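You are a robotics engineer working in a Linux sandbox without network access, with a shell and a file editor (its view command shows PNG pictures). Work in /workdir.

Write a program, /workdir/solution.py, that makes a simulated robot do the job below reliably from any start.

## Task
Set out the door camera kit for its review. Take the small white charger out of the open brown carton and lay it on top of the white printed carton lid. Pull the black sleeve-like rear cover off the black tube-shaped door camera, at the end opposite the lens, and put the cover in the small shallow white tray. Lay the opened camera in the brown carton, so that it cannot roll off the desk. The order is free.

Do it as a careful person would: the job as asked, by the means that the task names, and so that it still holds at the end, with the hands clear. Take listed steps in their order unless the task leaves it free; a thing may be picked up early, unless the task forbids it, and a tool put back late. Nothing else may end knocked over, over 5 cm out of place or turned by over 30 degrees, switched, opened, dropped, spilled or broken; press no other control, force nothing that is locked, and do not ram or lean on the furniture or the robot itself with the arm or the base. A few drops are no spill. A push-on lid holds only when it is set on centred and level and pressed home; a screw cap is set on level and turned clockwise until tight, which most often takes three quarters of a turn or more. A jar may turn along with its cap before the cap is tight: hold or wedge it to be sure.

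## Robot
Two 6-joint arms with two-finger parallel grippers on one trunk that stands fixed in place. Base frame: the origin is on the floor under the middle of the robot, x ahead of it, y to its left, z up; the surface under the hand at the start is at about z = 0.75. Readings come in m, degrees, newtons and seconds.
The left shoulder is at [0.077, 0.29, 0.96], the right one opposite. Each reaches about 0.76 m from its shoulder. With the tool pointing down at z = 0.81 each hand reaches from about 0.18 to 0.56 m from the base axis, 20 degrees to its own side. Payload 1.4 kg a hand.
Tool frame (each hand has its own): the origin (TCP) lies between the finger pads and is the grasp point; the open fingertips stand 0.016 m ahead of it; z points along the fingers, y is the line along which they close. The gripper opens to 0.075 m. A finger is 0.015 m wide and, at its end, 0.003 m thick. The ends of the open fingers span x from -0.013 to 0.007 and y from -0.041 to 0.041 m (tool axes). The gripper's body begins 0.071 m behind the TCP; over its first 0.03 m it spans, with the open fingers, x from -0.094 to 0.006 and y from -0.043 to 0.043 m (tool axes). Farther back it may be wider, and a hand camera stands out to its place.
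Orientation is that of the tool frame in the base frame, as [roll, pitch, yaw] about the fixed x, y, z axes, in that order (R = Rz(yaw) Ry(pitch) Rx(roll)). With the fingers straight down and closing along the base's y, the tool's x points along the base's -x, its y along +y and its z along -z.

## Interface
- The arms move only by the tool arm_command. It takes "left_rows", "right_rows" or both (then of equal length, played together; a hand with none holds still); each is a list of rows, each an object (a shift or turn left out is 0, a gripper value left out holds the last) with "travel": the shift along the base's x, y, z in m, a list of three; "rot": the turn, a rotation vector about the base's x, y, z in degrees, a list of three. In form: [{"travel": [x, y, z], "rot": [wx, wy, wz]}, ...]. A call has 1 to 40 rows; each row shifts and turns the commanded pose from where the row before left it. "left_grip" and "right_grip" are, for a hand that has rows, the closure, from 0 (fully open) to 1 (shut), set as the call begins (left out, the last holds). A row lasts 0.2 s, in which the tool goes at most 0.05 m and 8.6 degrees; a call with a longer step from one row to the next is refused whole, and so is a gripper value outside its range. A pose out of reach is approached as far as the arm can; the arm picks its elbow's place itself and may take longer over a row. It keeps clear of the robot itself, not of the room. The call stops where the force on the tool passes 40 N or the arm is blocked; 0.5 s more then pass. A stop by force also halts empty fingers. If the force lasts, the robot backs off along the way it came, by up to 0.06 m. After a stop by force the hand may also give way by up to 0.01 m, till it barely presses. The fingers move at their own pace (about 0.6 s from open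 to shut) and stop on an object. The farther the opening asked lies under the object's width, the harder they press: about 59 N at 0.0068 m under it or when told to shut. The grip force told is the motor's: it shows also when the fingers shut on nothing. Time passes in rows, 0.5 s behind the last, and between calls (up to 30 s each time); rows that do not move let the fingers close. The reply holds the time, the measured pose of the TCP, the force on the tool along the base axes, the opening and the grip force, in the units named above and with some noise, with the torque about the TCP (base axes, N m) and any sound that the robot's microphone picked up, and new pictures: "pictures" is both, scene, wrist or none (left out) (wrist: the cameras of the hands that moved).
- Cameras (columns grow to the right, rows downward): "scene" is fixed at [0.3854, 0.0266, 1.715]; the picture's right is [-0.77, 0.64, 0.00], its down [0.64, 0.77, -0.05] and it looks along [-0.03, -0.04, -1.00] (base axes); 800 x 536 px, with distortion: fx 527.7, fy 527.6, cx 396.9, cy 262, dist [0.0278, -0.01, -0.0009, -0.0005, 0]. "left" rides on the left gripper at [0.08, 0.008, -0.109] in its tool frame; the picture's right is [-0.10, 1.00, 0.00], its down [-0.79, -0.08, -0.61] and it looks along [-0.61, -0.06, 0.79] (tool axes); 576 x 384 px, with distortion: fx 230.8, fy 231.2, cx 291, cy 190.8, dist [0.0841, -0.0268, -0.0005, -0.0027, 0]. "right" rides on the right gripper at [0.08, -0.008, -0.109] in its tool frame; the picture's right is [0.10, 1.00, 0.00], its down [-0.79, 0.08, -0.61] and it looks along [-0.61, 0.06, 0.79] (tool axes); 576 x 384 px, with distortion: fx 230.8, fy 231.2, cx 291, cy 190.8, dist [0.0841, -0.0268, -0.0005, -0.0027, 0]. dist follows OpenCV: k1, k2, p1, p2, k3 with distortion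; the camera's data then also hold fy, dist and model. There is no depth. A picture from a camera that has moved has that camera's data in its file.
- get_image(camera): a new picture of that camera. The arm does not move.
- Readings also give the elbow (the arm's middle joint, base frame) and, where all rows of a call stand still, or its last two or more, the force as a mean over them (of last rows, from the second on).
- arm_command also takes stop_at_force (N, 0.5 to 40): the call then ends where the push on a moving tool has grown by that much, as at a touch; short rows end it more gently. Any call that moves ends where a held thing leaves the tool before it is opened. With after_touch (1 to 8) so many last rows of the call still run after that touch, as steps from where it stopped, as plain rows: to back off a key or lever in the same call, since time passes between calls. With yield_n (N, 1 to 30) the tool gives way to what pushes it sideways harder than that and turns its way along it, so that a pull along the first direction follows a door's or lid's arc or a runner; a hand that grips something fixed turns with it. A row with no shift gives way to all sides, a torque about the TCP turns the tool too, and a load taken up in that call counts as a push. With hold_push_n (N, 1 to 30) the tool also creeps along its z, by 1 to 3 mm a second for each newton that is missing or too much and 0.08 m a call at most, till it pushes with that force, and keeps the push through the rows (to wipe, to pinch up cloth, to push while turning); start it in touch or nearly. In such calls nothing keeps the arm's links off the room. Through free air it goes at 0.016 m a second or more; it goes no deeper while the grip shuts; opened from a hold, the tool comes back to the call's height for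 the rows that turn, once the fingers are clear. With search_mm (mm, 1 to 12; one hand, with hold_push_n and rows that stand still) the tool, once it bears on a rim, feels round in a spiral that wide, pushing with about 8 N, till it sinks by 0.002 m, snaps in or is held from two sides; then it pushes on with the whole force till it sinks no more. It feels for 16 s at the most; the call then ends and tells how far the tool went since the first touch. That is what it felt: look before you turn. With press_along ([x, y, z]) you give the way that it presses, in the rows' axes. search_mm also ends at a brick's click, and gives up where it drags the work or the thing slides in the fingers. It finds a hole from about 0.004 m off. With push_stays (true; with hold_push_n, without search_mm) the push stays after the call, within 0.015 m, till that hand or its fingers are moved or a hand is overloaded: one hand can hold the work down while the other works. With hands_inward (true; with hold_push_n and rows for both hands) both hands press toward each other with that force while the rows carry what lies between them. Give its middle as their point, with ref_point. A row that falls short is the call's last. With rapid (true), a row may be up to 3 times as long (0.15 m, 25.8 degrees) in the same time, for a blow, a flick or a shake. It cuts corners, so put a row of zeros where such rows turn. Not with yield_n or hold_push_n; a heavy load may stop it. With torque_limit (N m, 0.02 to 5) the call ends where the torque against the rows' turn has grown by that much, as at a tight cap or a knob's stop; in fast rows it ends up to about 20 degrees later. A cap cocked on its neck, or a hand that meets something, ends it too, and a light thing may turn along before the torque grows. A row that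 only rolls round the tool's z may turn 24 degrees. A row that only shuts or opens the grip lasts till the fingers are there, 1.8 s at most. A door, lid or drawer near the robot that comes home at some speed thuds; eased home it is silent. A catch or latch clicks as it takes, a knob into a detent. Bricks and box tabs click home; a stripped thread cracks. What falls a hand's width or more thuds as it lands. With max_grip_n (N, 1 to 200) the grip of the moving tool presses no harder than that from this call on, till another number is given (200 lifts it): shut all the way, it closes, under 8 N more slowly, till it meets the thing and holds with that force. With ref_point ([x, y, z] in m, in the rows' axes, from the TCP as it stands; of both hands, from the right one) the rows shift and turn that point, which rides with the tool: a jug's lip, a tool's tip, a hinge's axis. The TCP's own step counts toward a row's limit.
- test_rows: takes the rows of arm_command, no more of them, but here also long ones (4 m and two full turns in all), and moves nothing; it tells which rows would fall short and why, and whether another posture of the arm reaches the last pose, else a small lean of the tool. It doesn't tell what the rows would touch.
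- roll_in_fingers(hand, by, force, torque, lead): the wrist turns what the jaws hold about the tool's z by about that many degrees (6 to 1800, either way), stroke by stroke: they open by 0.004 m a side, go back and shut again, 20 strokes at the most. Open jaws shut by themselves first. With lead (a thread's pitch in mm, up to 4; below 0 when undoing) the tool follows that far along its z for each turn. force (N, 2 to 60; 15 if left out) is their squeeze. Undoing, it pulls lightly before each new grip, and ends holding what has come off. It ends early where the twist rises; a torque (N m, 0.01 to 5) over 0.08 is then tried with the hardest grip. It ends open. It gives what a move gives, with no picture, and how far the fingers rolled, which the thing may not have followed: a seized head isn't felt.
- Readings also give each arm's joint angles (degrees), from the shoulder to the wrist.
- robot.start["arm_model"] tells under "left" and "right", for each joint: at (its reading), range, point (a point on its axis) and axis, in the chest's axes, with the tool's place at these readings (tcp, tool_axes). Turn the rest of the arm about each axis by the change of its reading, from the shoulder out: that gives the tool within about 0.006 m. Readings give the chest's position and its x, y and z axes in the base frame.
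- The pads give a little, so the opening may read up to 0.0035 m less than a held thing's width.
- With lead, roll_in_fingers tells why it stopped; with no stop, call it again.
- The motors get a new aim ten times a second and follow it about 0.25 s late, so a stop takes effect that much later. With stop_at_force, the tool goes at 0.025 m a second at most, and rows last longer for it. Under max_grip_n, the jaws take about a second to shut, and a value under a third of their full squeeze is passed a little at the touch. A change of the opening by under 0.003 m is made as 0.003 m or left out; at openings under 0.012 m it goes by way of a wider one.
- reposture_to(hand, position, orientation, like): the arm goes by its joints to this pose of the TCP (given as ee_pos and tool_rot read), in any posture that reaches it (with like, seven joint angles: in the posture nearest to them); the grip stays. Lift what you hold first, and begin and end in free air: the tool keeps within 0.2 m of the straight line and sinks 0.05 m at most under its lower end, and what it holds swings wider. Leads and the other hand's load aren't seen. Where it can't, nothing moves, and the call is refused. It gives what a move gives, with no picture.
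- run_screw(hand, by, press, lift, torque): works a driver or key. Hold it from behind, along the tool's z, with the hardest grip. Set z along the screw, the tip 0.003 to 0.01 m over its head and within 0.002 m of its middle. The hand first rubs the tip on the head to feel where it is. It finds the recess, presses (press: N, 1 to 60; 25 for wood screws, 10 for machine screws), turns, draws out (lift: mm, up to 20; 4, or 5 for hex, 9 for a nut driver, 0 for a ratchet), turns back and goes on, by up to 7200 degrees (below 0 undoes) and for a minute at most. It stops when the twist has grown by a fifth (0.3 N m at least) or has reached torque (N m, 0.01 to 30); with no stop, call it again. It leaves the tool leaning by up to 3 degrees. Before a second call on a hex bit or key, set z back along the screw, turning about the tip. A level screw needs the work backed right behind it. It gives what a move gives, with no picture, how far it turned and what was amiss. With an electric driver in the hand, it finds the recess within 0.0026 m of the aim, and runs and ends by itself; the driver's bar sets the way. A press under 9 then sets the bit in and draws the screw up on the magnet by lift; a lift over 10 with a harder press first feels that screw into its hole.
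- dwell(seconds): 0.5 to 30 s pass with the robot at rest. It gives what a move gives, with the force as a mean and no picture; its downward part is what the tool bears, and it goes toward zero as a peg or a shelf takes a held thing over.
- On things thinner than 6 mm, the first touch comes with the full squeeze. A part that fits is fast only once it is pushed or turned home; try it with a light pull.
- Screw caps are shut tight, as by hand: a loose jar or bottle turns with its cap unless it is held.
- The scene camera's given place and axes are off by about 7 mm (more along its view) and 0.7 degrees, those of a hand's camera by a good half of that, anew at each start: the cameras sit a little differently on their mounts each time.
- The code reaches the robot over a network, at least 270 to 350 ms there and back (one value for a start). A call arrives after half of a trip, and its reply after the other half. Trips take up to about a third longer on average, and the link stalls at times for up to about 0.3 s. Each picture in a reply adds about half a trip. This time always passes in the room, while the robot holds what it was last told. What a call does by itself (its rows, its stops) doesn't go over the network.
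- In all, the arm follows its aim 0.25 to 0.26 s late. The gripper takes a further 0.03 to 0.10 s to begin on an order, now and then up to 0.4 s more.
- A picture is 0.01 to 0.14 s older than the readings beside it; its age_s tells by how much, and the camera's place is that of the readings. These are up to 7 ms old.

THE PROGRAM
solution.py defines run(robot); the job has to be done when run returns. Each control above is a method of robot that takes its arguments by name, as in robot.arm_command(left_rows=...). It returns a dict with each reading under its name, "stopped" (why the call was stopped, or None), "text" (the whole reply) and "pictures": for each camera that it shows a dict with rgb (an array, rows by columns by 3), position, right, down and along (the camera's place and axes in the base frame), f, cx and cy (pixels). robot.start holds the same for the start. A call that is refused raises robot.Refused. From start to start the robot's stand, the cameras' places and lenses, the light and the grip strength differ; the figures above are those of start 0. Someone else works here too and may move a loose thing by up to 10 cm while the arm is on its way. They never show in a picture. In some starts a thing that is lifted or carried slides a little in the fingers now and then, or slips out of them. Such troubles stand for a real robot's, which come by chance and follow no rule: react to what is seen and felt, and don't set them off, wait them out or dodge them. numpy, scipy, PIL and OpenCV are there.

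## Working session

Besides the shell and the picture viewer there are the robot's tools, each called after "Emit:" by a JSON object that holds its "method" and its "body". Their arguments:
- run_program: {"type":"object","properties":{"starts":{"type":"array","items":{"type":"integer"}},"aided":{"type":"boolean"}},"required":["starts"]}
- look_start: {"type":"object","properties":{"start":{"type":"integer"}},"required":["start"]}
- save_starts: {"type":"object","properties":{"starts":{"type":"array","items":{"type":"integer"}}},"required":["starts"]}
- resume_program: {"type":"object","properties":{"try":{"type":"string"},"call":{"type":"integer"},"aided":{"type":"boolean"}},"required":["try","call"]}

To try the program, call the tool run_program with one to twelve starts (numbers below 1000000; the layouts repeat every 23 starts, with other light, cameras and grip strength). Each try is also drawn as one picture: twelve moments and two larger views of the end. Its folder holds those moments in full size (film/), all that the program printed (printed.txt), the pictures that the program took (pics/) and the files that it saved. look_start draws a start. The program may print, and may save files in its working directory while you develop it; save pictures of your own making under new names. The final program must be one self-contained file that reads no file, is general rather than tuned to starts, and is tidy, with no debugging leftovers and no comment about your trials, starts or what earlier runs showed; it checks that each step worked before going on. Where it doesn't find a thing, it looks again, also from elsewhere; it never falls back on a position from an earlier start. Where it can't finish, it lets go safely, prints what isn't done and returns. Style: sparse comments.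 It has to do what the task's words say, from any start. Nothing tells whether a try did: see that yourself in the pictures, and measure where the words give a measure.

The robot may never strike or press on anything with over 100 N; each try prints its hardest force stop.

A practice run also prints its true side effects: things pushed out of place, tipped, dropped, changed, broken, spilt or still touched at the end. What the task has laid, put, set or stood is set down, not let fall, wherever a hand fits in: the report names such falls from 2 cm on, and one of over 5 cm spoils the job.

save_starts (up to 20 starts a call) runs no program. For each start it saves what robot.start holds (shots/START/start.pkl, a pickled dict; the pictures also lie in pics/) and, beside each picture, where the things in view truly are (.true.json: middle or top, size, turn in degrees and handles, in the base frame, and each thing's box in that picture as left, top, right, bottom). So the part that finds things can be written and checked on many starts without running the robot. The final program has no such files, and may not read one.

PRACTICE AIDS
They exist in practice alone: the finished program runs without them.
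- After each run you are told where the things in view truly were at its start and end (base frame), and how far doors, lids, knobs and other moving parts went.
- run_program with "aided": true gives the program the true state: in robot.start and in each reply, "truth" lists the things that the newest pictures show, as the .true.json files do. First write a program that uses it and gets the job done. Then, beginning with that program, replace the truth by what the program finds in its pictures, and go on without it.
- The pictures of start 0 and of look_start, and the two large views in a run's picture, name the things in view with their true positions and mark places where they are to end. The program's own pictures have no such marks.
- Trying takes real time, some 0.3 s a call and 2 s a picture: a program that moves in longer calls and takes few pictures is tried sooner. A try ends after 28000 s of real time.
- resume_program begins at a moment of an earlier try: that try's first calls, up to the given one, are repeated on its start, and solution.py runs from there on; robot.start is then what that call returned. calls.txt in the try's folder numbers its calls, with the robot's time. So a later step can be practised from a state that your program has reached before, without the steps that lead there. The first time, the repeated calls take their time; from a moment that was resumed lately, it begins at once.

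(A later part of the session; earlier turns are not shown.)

View /workdir/v/a.png

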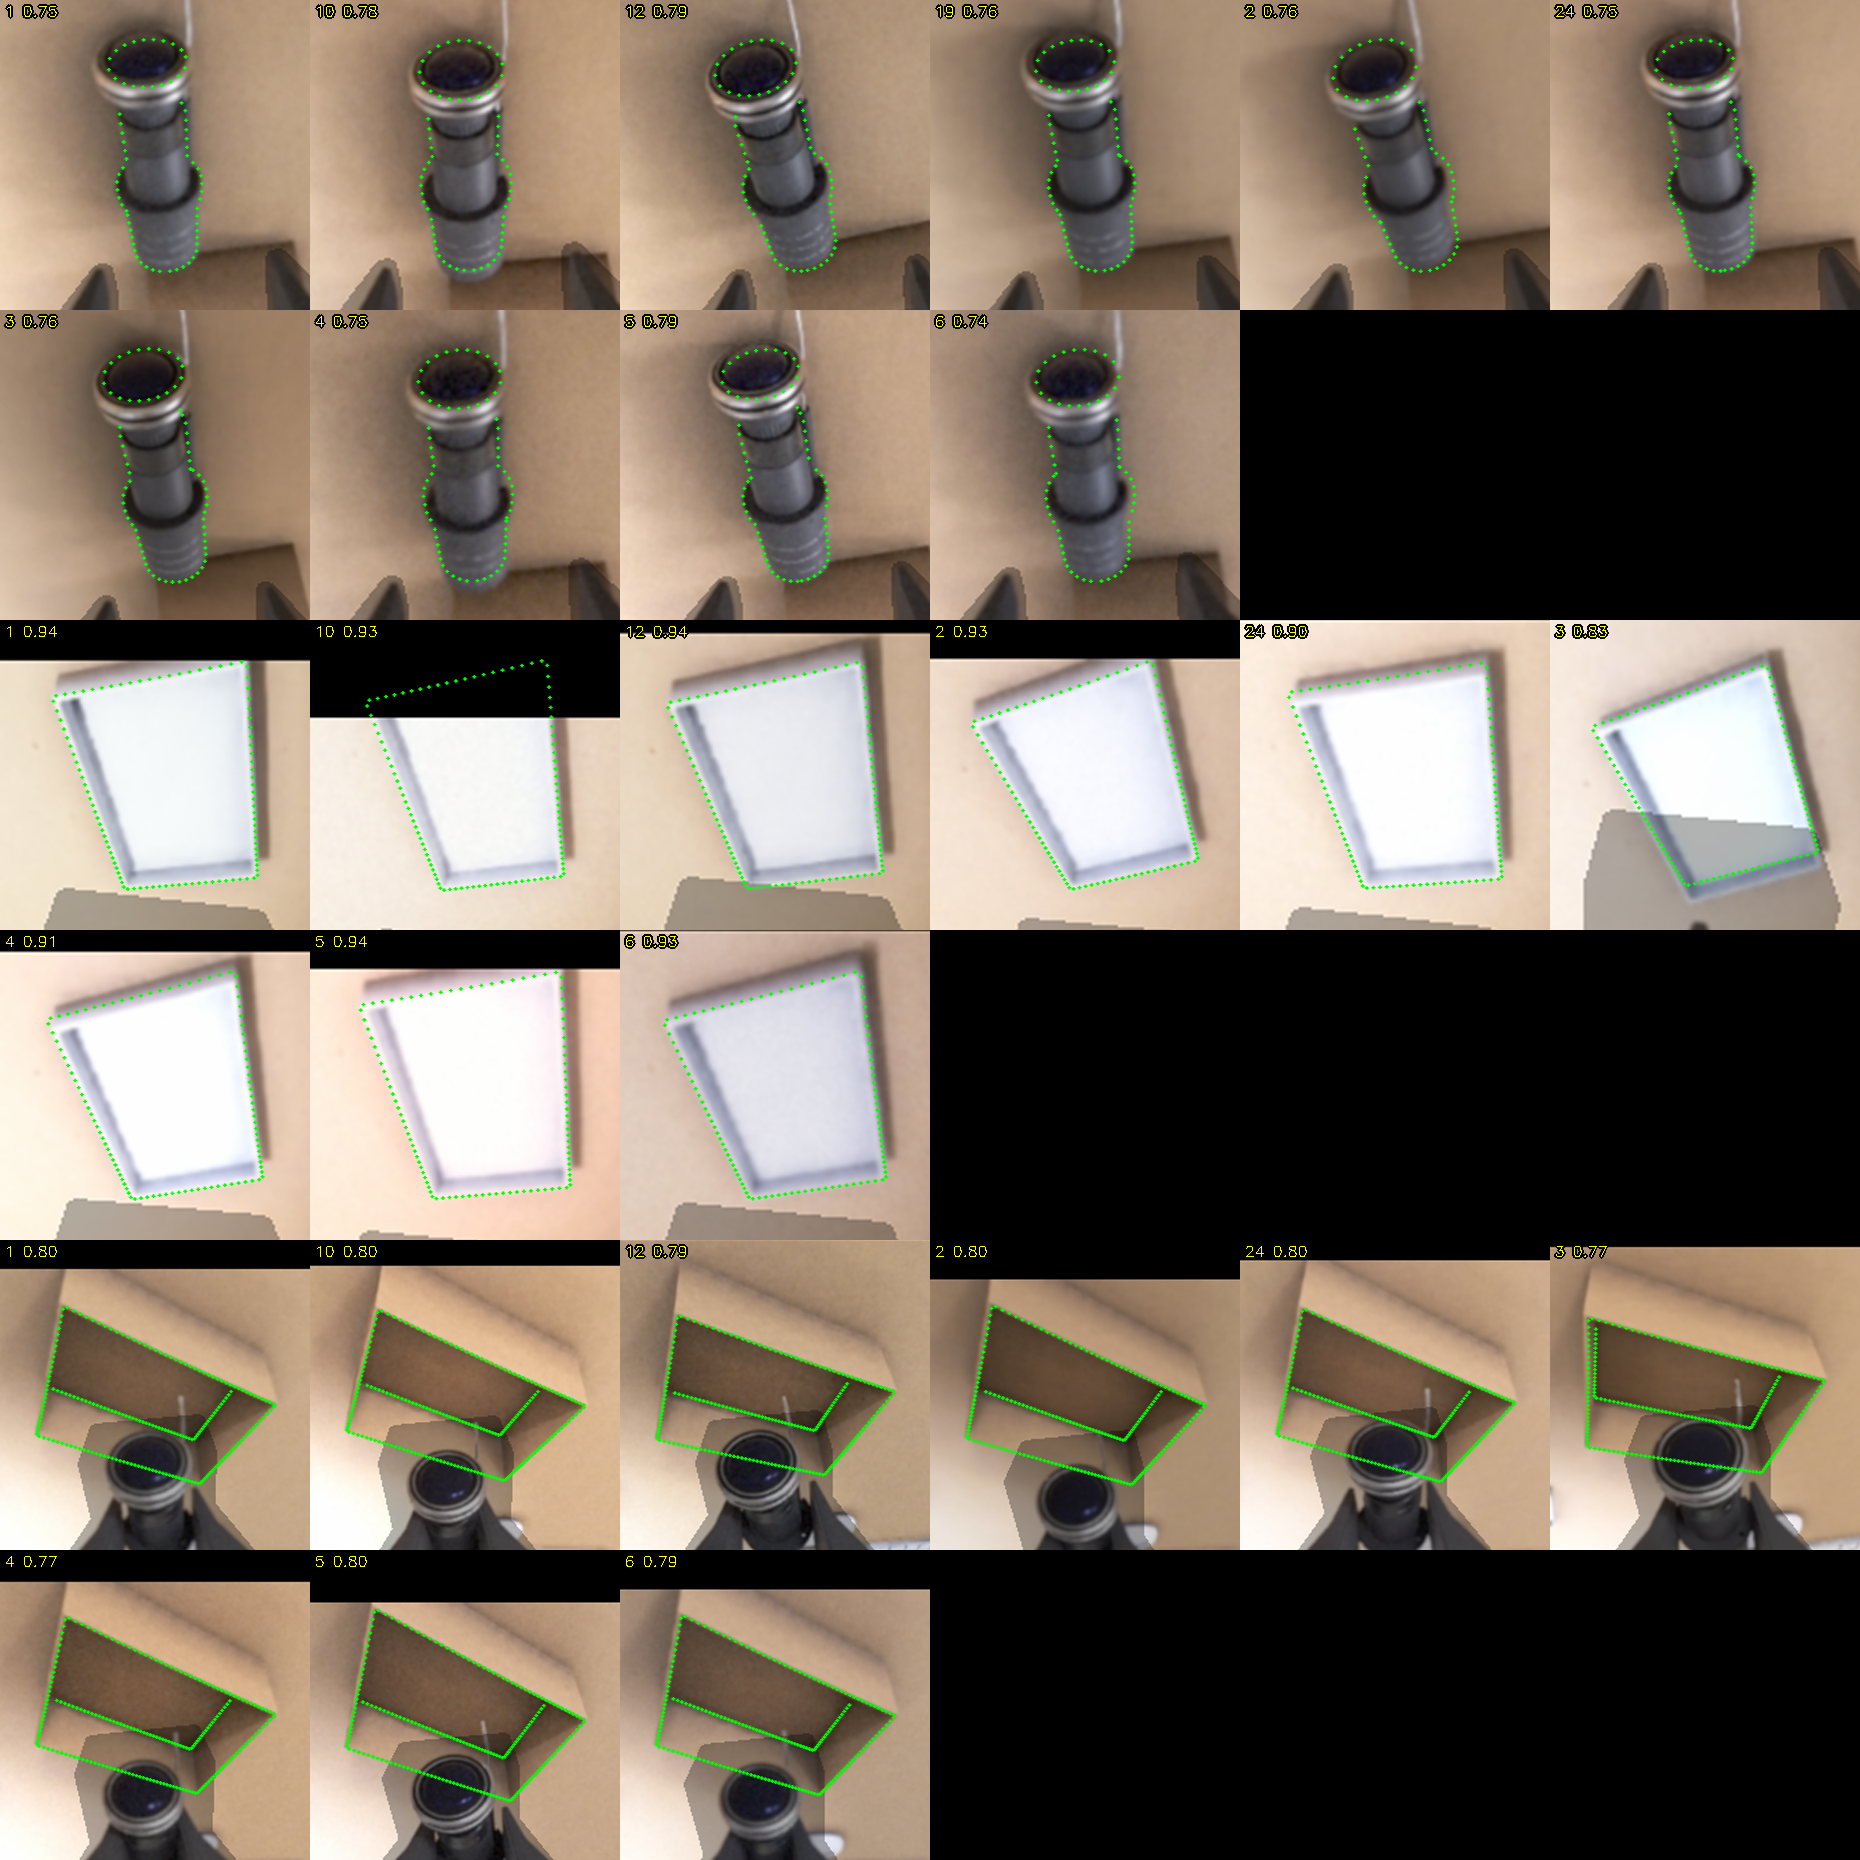

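```bash
cd /workdir && ls -la . src dev && cat src/a_head.py
```

```text
.:
total 56
drwxr-xr-x  9 agent agent  4096 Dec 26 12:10 .
drwxr-xr-x 22 root  root   4096 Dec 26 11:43 ..
drwxr-xr-x  2 agent agent  4096 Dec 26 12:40 dev
drwxr-xr-x  2 agent agent  4096 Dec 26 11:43 pics
drwxr-xr-x 15 agent agent  4096 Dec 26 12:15 runs
drwxr-xr-x 42 agent agent  4096 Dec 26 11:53 shots
-rw-r--r--  1 agent agent 18431 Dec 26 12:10 solution.py
drwxr-xr-x  2 agent agent  4096 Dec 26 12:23 src
drwxr-xr-x  3 agent agent  4096 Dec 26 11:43 start0
drwxr-xr-x  2 agent agent  4096 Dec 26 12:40 v

dev:
total 120
drwxr-xr-x 2 agent agent  4096 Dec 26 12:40 .
drwxr-xr-x 9 agent agent  4096 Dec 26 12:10 ..
-rw-r--r-- 1 agent agent  5573 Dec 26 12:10 aided1.py
-rw-r--r-- 1 agent agent   553 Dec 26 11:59 crop.py
-rw-r--r-- 1 agent agent   593 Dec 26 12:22 data.py
-rw-r--r-- 1 agent agent  1704 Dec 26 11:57 e1.py
-rw-r--r-- 1 agent agent  2555 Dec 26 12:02 e2.py
-rw-r--r-- 1 agent agent  1790 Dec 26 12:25 fing.py
-rw-r--r-- 1 agent agent  1195 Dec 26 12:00 geo.py
-rw-r--r-- 1 agent agent   749 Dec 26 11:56 kin0.py
-rw-r--r-- 1 agent agent  2743 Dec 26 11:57 lib0.py
-rw-r--r-- 1 agent agent   390 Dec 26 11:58 m.py
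-rw-r--r-- 1 agent agent   856 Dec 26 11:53 mont.py
-rw-r--r-- 1 agent agent  1117 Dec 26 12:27 replay.py
-rw-r--r-- 1 agent agent   630 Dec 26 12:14 show.py
-rw-r--r-- 1 agent agent   628 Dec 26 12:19 show2.py
-rw-r--r-- 1 agent agent 18431 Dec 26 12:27 solution_aided.py
-rw-r--r-- 1 agent agent   618 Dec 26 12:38 t.py
-rw-r--r-- 1 agent agent   922 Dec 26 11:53 tab.py
-rw-r--r-- 1 agent agent  1829 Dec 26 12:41 thand.py
-rw-r--r-- 1 agent agent   574 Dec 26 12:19 trace.py
-rw-r--r-- 1 agent agent  1335 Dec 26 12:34 tscene.py
-rw-r--r-- 1 agent agent  1020 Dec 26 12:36 tscene2.py
-rw-r--r-- 1 agent agent  1873 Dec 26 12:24 vis.py
-rw-r--r-- 1 agent agent   528 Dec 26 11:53 zoom.py

src:
total 48
drwxr-xr-x 2 agent agent  4096 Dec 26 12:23 .
drwxr-xr-x 9 agent agent  4096 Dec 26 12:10 ..
-rw-r--r-- 1 agent agent  5206 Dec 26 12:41 a_head.py
-rw-r--r-- 1 agent agent 17595 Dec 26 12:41 b_vision.py
-rw-r--r-- 1 agent agent  8506 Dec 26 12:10 c_motion.py
"""Sets out the door camera kit: charger on the lid, rear cover in the tray, camera in the carton."""
import itertools
import math

import cv2
import numpy as np
from scipy.spatial.transform import Rotation

DESK = 0.75
UP = np.array([0.0, 0.0, 1.0])
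HANDS = ("left", "right")
SIDE = {"left": 1, "right": -1}
OTHER = {"left": "right", "right": "left"}


class Retry(Exception):
    """A step did not work; the desk has to be looked over again."""


# ---------------------------------------------------------------- geometry

def turn(heading=0.0, roll=0.0, dip=0.0):
    """Frame whose x points along a heading and dips below level; roll is about the heading."""
    h, r, d = math.radians(heading), math.radians(roll), math.radians(dip)
    ch, sh, cr, sr, cd, sd = math.cos(h), math.sin(h), math.cos(r), math.sin(r), math.cos(d), math.sin(d)
    return (np.array([[ch, -sh * cr, sh * sr], [sh, ch * cr, -ch * sr], [0, sr, cr]])
            @ np.array([[cd, 0, sd], [0, 1, 0], [-sd, 0, cd]]))


def tool(heading, tilt=0.0, roll=0.0):
    """Fingers down, then tilted toward a heading and rolled about it; they close across it."""
    return turn(heading, roll, -tilt) * [-1, 1, -1]


def spin(vector):
    return Rotation.from_rotvec(vector).as_matrix()


def angle_between(a, b):
    return Rotation.from_matrix(a @ b.T).as_rotvec(degrees=True)


def heading_of(v):
    return math.degrees(math.atan2(v[1], v[0]))


def wrap(angle):
    return (angle + 180) % 360 - 180


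def norm(v):
    return float(np.linalg.norm(v))


class Pose:
    def __init__(self, p, R=np.eye(3)):
        self.p, self.R = np.array(p, float), R

    def __call__(self, points):
        return np.asarray(points) @ self.R.T + self.p

    def __mul__(self, other):
        return Pose(self(other.p), self.R @ other.R)

    def __add__(self, shift):
        return Pose(self.p + shift, self.R)

    @property
    def inv(self):
        return Pose(-self.p @ self.R, self.R.T)

    @property
    def heading(self):
        return heading_of(self.R[:, 0])


# ---------------------------------------------------------------- the kit

def block(x0, x1, width, z0, z1):
    return np.array(list(itertools.product((x0, x1), (-width / 2, width / 2), (z0, z1))))


def lathe(*profile):
    a = np.linspace(0, 2 * np.pi, 24, endpoint=False)
    return np.vstack([np.c_[np.full(24, x), r * np.cos(a), r * np.sin(a)] for x, r in profile])


def rounded(x, width, thickness, radius):
    a = np.radians(np.add.outer([0, 90, 180, 270], [1, 30, 60, 89]).ravel())
    y = np.sign(np.cos(a)) * (width / 2 - radius) + radius * np.cos(a)
    z = np.sign(np.sin(a)) * (thickness / 2 - radius) + radius * np.sin(a)
    return np.c_[np.full(16, x), y, z]


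# Boxes have their origin in the middle of the foot. The camera's x runs from the lens to the
# rear, the cover's from the open end to the shut one, the charger's from the socket to the pins.
BOXES = {"carton": (0.130, 0.085, 0.050), "lid": (0.136, 0.091, 0.022), "tray": (0.085, 0.060, 0.010)}
FRONT = [lathe((-0.049, 0.006), (-0.0455, 0.015), (-0.0415, 0.015)), lathe((-0.0415, 0.010), (-0.029, 0.010)),
         lathe((-0.029, 0.0115), (0.001, 0.0118)), lathe((0.001, 0.0175), (0.006, 0.0175))]
LENS = lathe((-0.0462, 0.0122))
ANTENNA_TIP = (-0.063, 0, 0)
SHAPES = {
    **{name: [block(-x / 2, x / 2, y, 0, z)] for name, (x, y, z) in BOXES.items()},
    "camera": FRONT + [lathe((0.006, 0.0155), (0.042, 0.0155))],
    "opened camera": FRONT + [lathe((0.006, 0.012), (0.0295, 0.012))],
    "cover": [lathe((-0.018, 0.0155), (0.018, 0.0155))],
    "charger": [np.vstack([rounded(x, 0.038, 0.022, 0.005) for x in (-0.032, -0.004)]),
                np.vstack([rounded(x, 0.034, 0.014, 0.0065) for x in (-0.004, 0.0135)])],
}
POINTS = {name: np.vstack(parts) for name, parts in SHAPES.items()}
POINTS["charger"] = np.vstack([POINTS["charger"], block(0.0135, 0.032, 0.022, -0.002, 0.002)])
for _name in ("camera", "opened camera"):
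    POINTS[_name] = np.vstack([POINTS[_name], ANTENNA_TIP])
COVER_AT = 0.024
LEAN = 59
GOALS = {"charger": "lid", "cover": "tray", "opened camera": "carton"}
FLOORS = {"lid": 0.022, "tray": 0.0015, "carton": 0.002}

# Sections of a finger in the tool frame: z, its least and greatest x, its thickness.
FINGER = [(0.016, -0.003, 0.007, 0.0025), (0.004, -0.015, 0.007, 0.005), (-0.012, -0.025, 0.007, 0.0075),
          (-0.035, -0.044, 0.007, 0.016), (-0.06, -0.09, 0.007, 0.024)]


def fingers(opening, sections=None):
    return [np.array([(x, side * (opening / 2 + y), z) for z, *xs, thick in FINGER[:sections] for x in xs for y in (0, thick)])
            for side in (-1, 1)]


def resting(name, xy, R, floor=DESK):
    """The pose in which a thing, turned by R, touches a level floor."""
    return Pose([xy[0], xy[1], floor - (POINTS[name] @ R[2]).min()], R)


def within(point, name, pose, margin=0.0):
    x, y, _ = pose.inv(point)
    return abs(x) < BOXES[name][0] / 2 - margin and abs(y) < BOXES[name][1] / 2 - margin



def box_under(point, world):
    return next((box for box in BOXES if box in world and within(point, box, world[box], -0.004)), None)


def floor_of(box, world):
    return DESK if box is None else world[box].p[2] + FLOORS[box]
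```

```bash
cd /workdir && cat src/b_vision.py
```

```text
# ---------------------------------------------------------------- pictures

# How red, green and blue change, in proportion, from outside an edge to its inside;
# the fourth number tells how much the opposite change counts.
BLACK = np.array([-2.2, -0.6, 1.0, -1])
WHITE = np.array([-3.0, 0.5, 4.0, -1])
GREY = np.array([-4.0, 0.0, 4.0, -1])
DARK = np.array([-0.8, -0.8, -0.8, -1])
TEAL = np.array([-2.5, 1.0, 0.5, -1])
BROWN = np.array([1.5, -1.0, -1.8, -1])
CARD = np.array([-1.3, -1.3, -1.3, 0.5])
DARK_IN = {None: BLACK, "carton": GREY, "lid": DARK, "tray": DARK}
PALE = ("lid", "tray", "charger")
PATCHES = {"carton": (BROWN, 0.08), "lid": (WHITE, 0.09), "tray": (WHITE, 0.06), "charger": (WHITE, 0.04),
           "camera": (BLACK, 0.055), "opened camera": (BLACK, 0.05), "cover": (BLACK, 0.035)}
STRIPE = (-0.064, 0.064, -0.042, -0.023, 0.022)
PRINTED_RING = (-0.040, 0.011, 0.022)


class View:
    def __init__(self, picture, shift=0.0):
        u, _, vt = np.linalg.svd(np.c_[picture["right"], picture["down"], picture["along"]])
        self.camera = Pose(np.array(picture["position"]) + shift, u @ vt)
        self.focal = np.array([picture["f"], picture.get("fy", picture["f"])])
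        self.centre = np.array([picture["cx"], picture["cy"]])
        self.lens = picture.get("dist", np.zeros(5))
        rgb = cv2.GaussianBlur(picture["rgb"].astype(np.float32), (0, 0), 0.7) + 8
        self.pixels = np.dstack([rgb, np.ones(rgb.shape[:2], np.float32)])

    def project(self, points):
        local = (points - self.camera.p) @ self.camera.R
        depth = np.maximum(local[..., 2], np.maximum(np.hypot(local[..., 0], local[..., 1]) / 1.9, 1e-3))
        x, y = local[..., 0] / depth, local[..., 1] / depth
        k1, k2, p1, p2, k3 = self.lens
        r = x * x + y * y
        gain = 1 + r * (k1 + r * (k2 + r * k3))
        return np.stack([x * gain + 2 * p1 * x * y + p2 * (r + 2 * x * x),
                         y * gain + 2 * p2 * x * y + p1 * (r + 2 * y * y)], -1) * self.focal + self.centre

    def sample(self, pixels):
        """Colours at a grid of places in the picture, and whether it shows them."""
        values = cv2.remap(self.pixels, pixels.astype(np.float32), None, cv2.INTER_LINEAR, borderValue=(8, 8, 8, 0))
        return values[..., :3], values[..., 3] > 0.99

    def hide(self, points, margin=3):
        hull = cv2.convexHull(np.round(self.project(points)).astype(np.int32))
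        shown = self.pixels[..., 3].copy()
        cv2.fillConvexPoly(shown, hull, 0)
        cv2.polylines(shown, [hull], True, 0, 2 * margin)
        self.pixels[..., 3] = shown

    def pixel_size(self, point):
        return norm(point - self.camera.p) / self.focal[0]


def across(tangents):
    return tangents[:, ::-1] * [1, -1] / np.maximum(np.linalg.norm(tangents, axis=1, keepdims=True), 1e-12)


def silhouette(parts, eye, spacing, screens=()):
    """Points and tangents along the outline of convex parts, anticlockwise, where no screen meets it."""
    axis = np.vstack(parts).mean(0) - eye
    basis = turn(heading_of(axis), 0, -math.degrees(math.asin(axis[2] / norm(axis))))[:, [2, 1, 0]]

    def flat(points):
        local = (points - eye) @ basis
        return local[:, :2] / local[:, 2:] * norm(axis)

    rings = []
    for part in [*parts, *screens]:
        ring = part[cv2.convexHull(flat(part).astype(np.float32), returnPoints=False).ravel()]
        rings.append(np.vstack([ring, ring[:1]]))
    flats = [flat(ring) for ring in rings]
    sides = [np.diff(corners, axis=0) for corners in flats]
    points, tangents = [], []
    for k, ring in enumerate(rings[:len(parts)]):
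        lengths = np.linalg.norm(sides[k], axis=1)
        ends = np.cumsum(lengths)
        places = np.arange(spacing / 2, ends[-1], spacing)
        side = np.searchsorted(ends, places)
        along = np.diff(ring, axis=0)[side] / lengths[side, None]
        on_ring = ring[side + 1] - along * (ends[side] - places)[:, None]
        free, on_flat = np.ones(len(side), bool), flat(on_ring)
        for other in set(range(len(rings))) - {k}:
            normals = across(sides[other])
            free &= (on_flat @ normals.T - (flats[other][1:] * normals).sum(1)).max(1) > (1e-4 if other < k else -1e-4)
        points.append(on_ring[free])
        tangents.append(along[free])
    return np.vstack(points), np.vstack(tangents)


def border(x0, x1, y0, y1, z, spacing):
    """Points and tangents along a level rectangle, anticlockwise from above."""
    xs, ys = (np.linspace(a, b, 2 * math.ceil((b - a) / spacing) + 1)[1::2] for a, b in ((x0, x1), (y0, y1)))
    points = [(x, y, z) for y in (y0, y1) for x in xs] + [(x, y, z) for x in (x0, x1) for y in ys]
    return np.array(points), np.repeat([[1, 0, 0], [-1, 0, 0], [0, -1, 0], [0, 1, 0]], [len(xs)] * 2 + [len(ys)] * 2, 0)


def rim(name, inset, z, spacing):
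    x, y = BOXES[name][0] / 2 - inset, BOXES[name][1] / 2 - inset
    return border(-x, x, -y, y, z, spacing)


def seen_over_rim(points, eye):
    """Which points in the carton's frame its walls leave in sight."""
    x, y, z = BOXES["carton"]
    through = points + (eye - points) * np.maximum(z - points[:, 2:], 0) / np.maximum(eye[2] - points[:, 2:], 1e-3)
    return (points[:, 2] > z) | (np.abs(through[:, :2]) < [x / 2 - 0.004, y / 2 - 0.004]).all(1)


def edges(name, box=None, box_pose=None, screens=(), dark=None):
    """The model of a thing, alone, in a box or behind screens: it gives its edges' points, tangents and colours."""
    dark = DARK_IN[box] if dark is None else dark

    def model(pose, eye, spacing):
        local = pose.inv(eye)
        if name == "carton":
            points, tangents = rim(name, 0.002, 0.002, spacing)
            seen = seen_over_rim(points, local)
            groups = [(*rim(name, 0.001, BOXES[name][2], spacing), CARD), (points[seen], tangents[seen], DARK)]
        elif name == "tray":
            groups = [(*rim(name, 0, BOXES[name][2], spacing), WHITE)]
        elif name == "lid":
            groups = [(*silhouette(SHAPES[name], local, spacing), WHITE), (*border(*STRIPE, spacing), TEAL)]
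        elif "camera" in name:
            ring, *body = SHAPES[name]
            groups = [(*silhouette(body, local, spacing, [ring, *screens]), dark)]
            if local[0] - LENS[0, 0] < -0.35 * norm(local - LENS[0]):
                groups.append((*silhouette([LENS], local, spacing), DARK))
            elif not screens:
                groups.append((*silhouette([ring], local, spacing, body), GREY))
        else:
            groups = [(*silhouette(SHAPES[name], local, spacing, screens), WHITE if name in PALE else dark)]
        points, tangents = pose(np.vstack([g[0] for g in groups])), np.vstack([g[1] for g in groups]) @ pose.R.T
        colours = np.vstack([np.tile(g[2], (len(g[0]), 1)) for g in groups])
        seen = seen_over_rim(box_pose.inv(points), box_pose.inv(eye)) if box == "carton" else np.ones(len(points), bool)
        return (points[seen], tangents[seen], colours[seen]) if seen.sum() > 0.3 * len(seen) else (points, tangents, colours)
    return model


def fingertips(opening):
    def model(pose, eye, spacing):
        outlines = [silhouette([finger], pose.inv(eye), 0.0015) for finger in fingers(opening, 3)]
        points, tangents = map(np.vstack, zip(*outlines))
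        near = points[:, 2] > FINGER[2][0] + 0.0005
        return pose(points[near]), tangents[near] @ pose.R.T, np.tile(DARK, (near.sum(), 1))
    return model


def response(change, colours):
    """How well changes of colour across edges agree with what is expected there."""
    colours = colours.astype(np.float32)
    signed = np.einsum("ijk,ik->ij", change, colours[:, :3])
    return np.maximum(signed, -colours[:, 3:] * signed)


def fit(view, model, pose, spread, reach):
    """Moves a pose until the model's edges lie on the picture's; returns the share of them that do, and it.

    spread tells how far the pose may shift along, and turn about, the base axes.
    """
    size = view.pixel_size(pose.p)
    stiffness = np.r_[spread[:3], np.radians(spread[3:])] ** -2.0
    amounts, share, now = np.zeros(6), 0.0, pose
    for width in [*np.geomspace(max(reach / size, 2.5), 2.5, 6), 2.5, 2.5]:
        points, tangents, colours = model(now, view.camera.p, max(0.002, 2 * size))
        if len(points) < 8:
            return 0.0, pose
        at, rows = view.project(points), np.arange(len(points))
        normals = -across(view.project(points + 1e-4 * tangents) - at)
        steps = np.arange(-math.ceil(width) - 2, math.ceil(width) + 2.1, 0.5)
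        rgb, shown = view.sample(at[:, None] + steps[:, None] * normals[:, None])
        steps, shown = steps[2:-2], shown[:, :-4] & shown[:, 4:]
        strength = response((rgb[:, :-4] - rgb[:, 4:]) / rgb.mean(1, keepdims=True), colours) * shown
        peaks = (strength[:, 1:-1] >= np.maximum(strength[:, :-2], strength[:, 2:])) & shown[:, :-2] & shown[:, 2:]
        merit = np.tanh(np.maximum(strength[:, 1:-1], 0) / 0.8) * peaks * np.exp(-(steps[1:-1] / width) ** 2)
        best = merit.argmax(1)
        a, b, c = (strength[rows, best + k] for k in range(3))
        offsets = steps[best + 1] + 0.25 * np.clip((c - a) / np.maximum(2 * b - a - c, 1e-6), -1, 1)
        trust = np.tanh(np.maximum(b, 0) / 0.25) * peaks[rows, best]
        axes = np.eye(3)[:, None]
        motions = np.concatenate([axes + 0 * points, np.cross(axes, points - now.p)])
        slopes = ((view.project(points + 1e-4 * motions) - at) * normals).sum(2).T / 1e-4
        step = np.zeros(6)
        for _ in range(4):
            weights = 0.3 * trust / (1 + ((offsets - slopes @ step) / (0.5 * width)) ** 2) ** 2
            step = np.linalg.solve(slopes.T * weights @ slopes + np.diag(stiffness),
                                   slopes.T * weights @ offsets - amounts * stiffness)
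        amounts += step
        now = Pose(pose.p + amounts[:3], spin(amounts[3:]) @ pose.R)
        agreement = trust * np.exp(-((offsets - slopes @ step) / max(1.2, 0.0012 / size)) ** 2)
        share = agreement.sum() / max(shown[:, len(steps) // 2].sum(), 0.6 * len(at))
    return share, now


def plane_map(view, plane, cell, count):
    """The logarithms of the colours on a square of a plane, and where the picture shows it."""
    grid = np.arange(-count, count + 1) * cell
    rgb, shown = view.sample(view.project(plane(np.stack(np.broadcast_arrays(grid[:, None], grid, 0.0), -1))))
    return np.log(cv2.GaussianBlur(rgb, (0, 0), 0.7)), shown


def scan(view, model, poses, plane, radius):
    """Slides each pose about along a plane; returns the best score and place of each."""
    cell, count, pad = 0.002, round(radius / 0.002), 55
    logs, shown = plane_map(view, plane, cell, count + pad)
    stride, logs, shown = [len(logs), 1], logs.reshape(-1, 3), shown.ravel()
    shifts = np.array(list(itertools.product(range(-count, count + 1, 2), repeat=2)))
    starts = (shifts + count + pad) @ stride
    eye, found = plane.inv(view.camera.p), []

    def on_plane(points):
        rays = plane.inv(points) - eye
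        return eye[:2] - rays[:, :2] * eye[2] / rays[:, 2:]

    for pose in poses if shown[starts].any() else []:
        points, tangents, colours = model(pose, view.camera.p, 0.007)
        at = on_plane(points)
        normals = across(on_plane(points + 1e-4 * tangents) - at)
        inner, outer = (np.clip(np.round((at + side * normals) / cell), -pad, pad).astype(int) @ stride
                        for side in (-0.004, 0.004))
        inner, outer = inner[:, None] + starts, outer[:, None] + starts
        seen = shown[inner] & shown[outer]
        votes = np.tanh(response(logs.take(inner, 0) - logs.take(outer, 0), colours) / 0.6) * seen
        scores = votes.sum(0) / np.maximum(seen.sum(0), 0.7 * len(at) + 1e-6)
        found.append((scores.max(), pose + plane.R[:, :2] @ shifts[scores.argmax()] * cell))
    return found


def patches(view, name, centre, radius, count=10):
    """Places on the desk whose colour stands out from their surroundings as the thing's does."""
    colour, size = PATCHES[name]
    cell, half = 0.003, round(radius / 0.003) + 20
    logs, shown = plane_map(view, Pose([*centre[:2], DESK + 0.015]), cell, half)
    logs[~shown] = np.median(logs[shown], 0) if shown.any() else 0
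    blobs = cv2.GaussianBlur(logs @ colour[:3].astype(np.float32), (0, 0), size / cell / 4)
    ring = [np.roll(blobs, np.round(size / cell * turn(h)[:2, 0]).astype(int), (0, 1)) for h in range(0, 360, 30)]
    contrast = (blobs - np.sort(ring, 0)[-3]) * shown
    peaks = np.argwhere((contrast == cv2.dilate(contrast, np.ones((15, 15)))) & (contrast > 0.1))
    peaks = sorted((p for p in peaks if np.abs(p - half).max() * cell < radius), key=lambda p: -contrast[tuple(p)])
    return [centre[:2] + (p - half) * cell for p in peaks[:count]]


def overlap(view, name, pose, box, world):
    """How well the patch of the thing's colour in the picture covers its shape and no more."""
    def painted(parts):
        mask = np.zeros(view.pixels.shape[:2], np.uint8)
        for part in parts:
            cv2.fillConvexPoly(mask, cv2.convexHull(np.round(view.project(part) * 8).astype(np.int32)), 1, shift=3)
        return mask

    def carton_face(at, z):
        return painted([at(rim("carton", 0.002, z, 0.005)[0])])

    top = BOXES["carton"][2]
    shape = carton_face(pose, 0) & carton_face(pose, top) if name == "carton" else painted(map(pose, SHAPES[name]))
    shown = (view.pixels[..., 3] > 0) & (carton_face(world[box], top) > 0 if box == "carton" else True)
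    gap = cv2.distanceTransform(1 - shape, cv2.DIST_L2, 3) * view.pixel_size(pose.p)
    inner, outer = (np.log(view.pixels[part & shown, :3]) for part in (gap == 0, (gap > 0.002) & (gap < 0.014)))
    if min(len(inner), len(outer)) < 20:
        return 0.0
    red, _, blue = np.median(inner, 0)
    darker = np.median(outer[:, 0]) - red
    if name == "carton":
        alike = red - blue > 0.3
    else:
        limit = {True: -0.5, False: 0.3}[box == "carton"]
        alike = abs(red - blue) < 0.35 and (darker < limit) == (name in PALE)
    if not alike:
        return -0.5
    colour = DARK if name == "carton" else WHITE if name in PALE else DARK_IN[box]
    inner, outer = inner @ colour[:3], outer @ colour[:3]
    between = (np.median(inner) + np.median(outer)) / 2
    return (inner > between).mean() - (outer > between).mean()


def postures(name, box, world):
    """All the ways in which a thing can rest."""
    half, full = np.arange(0, 180, 7.5), np.arange(0, 360, 7.5)
    if name in BOXES:
        return [turn(h) for h in (full if name == "lid" else half)]
    if name == "cover":
        return [turn(h) for h in half[::2]] + [turn(0, 0, 90)]
    if name == "charger":
        leaning = [turn(world[box].heading + h, 0, LEAN) for h in (0, 90, 180, 270)] if box == "carton" else []
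        return leaning + [turn(h) @ R for h in full[::2] for R in (turn(), turn(0, 90))] + [turn(h, 0, -90) for h in half[::2]]
    return [turn(h, 0, -3) for h in full]


def possible(name, pose, box, world):
    if name in BOXES:
        return True
    if box_under(pose.p, world) != box:
        return False
    if box == "carton" and name == "charger" and 0.5 < -pose.R[2, 0] < 0.97:
        return not within(pose([-0.032, 0, 0]), box, world[box], 0.02)
    if box == "carton":
        return all(within(end, box, world[box], -0.002) for end in pose(np.vstack(SHAPES[name]))[::5])
    return box != "lid" or name != "cover" or norm((pose.p - world[box](PRINTED_RING))[:2]) > 0.018


def candidates(view, name, world, box, centre, radius, heights=(0,)):
    """Rough places of a thing around a centre, in a box or on the desk."""
    found = []
    for floor in floor_of(box, world) + np.array(heights):
        poses = [resting(name, centre, R, floor) for R in postures(name, box, world)]
        plane = Pose([*centre[:2], floor + (BOXES[name][2] if name in BOXES else 0.017)])
        found += scan(view, edges(name, box, world.get(box)), poses, plane, radius)
    return sorted([(score, pose, box) for score, pose in found if possible(name, pose, box, world)], key=lambda f: -f[0])


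def best_fit(view, name, world, rough, spread, count=7):
    """Fits the likeliest of the rough places; returns the best one's score and pose."""
    best, tried = (0.0, None), []
    for score, pose, box in sorted(rough, key=lambda f: -f[0]):
        if len(tried) < count and all(norm(pose.p - other.p) > 0.012 or norm(angle_between(pose.R, other.R)) > 12 for other in tried):
            tried.append(pose)
            share, pose = fit(view, edges(name, box, world.get(box)), pose, spread, 0.007)
            best = max(best, ((score + share + overlap(view, name, pose, box, world)) / 3, pose), key=lambda f: f[0])
    return best


def lid_top(view, pose):
    logs, shown = plane_map(view, pose * Pose([0, 0, BOXES["lid"][2]]), 0.002, 31)
    return cv2.GaussianBlur(logs.mean(2), (0, 0), 1.0)[:, 11:-11], shown[:, 11:-11]


def lying_on_lid(view, pose, bare):
    """Where something pale lies on the lid, by what has changed since it was seen bare."""
    top, shown = lid_top(view, pose)
    shown = cv2.erode((shown & bare[1]).astype(np.uint8), np.ones((7, 7))) > 0
    if shown.mean() < 0.6:
        return None
    change = (top - bare[0] - np.median((top - bare[0])[shown])) * shown
    change -= cv2.GaussianBlur(change, (0, 0), 12)
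    if not 0.045 < (np.abs(change) > 0.18).mean() < 0.4:
        return None
    x, y = (np.argwhere(change > 0.1).mean(0) - [31, 20]) * 0.002
    return pose * Pose([x, y, FLOORS["lid"] + 0.011])
```

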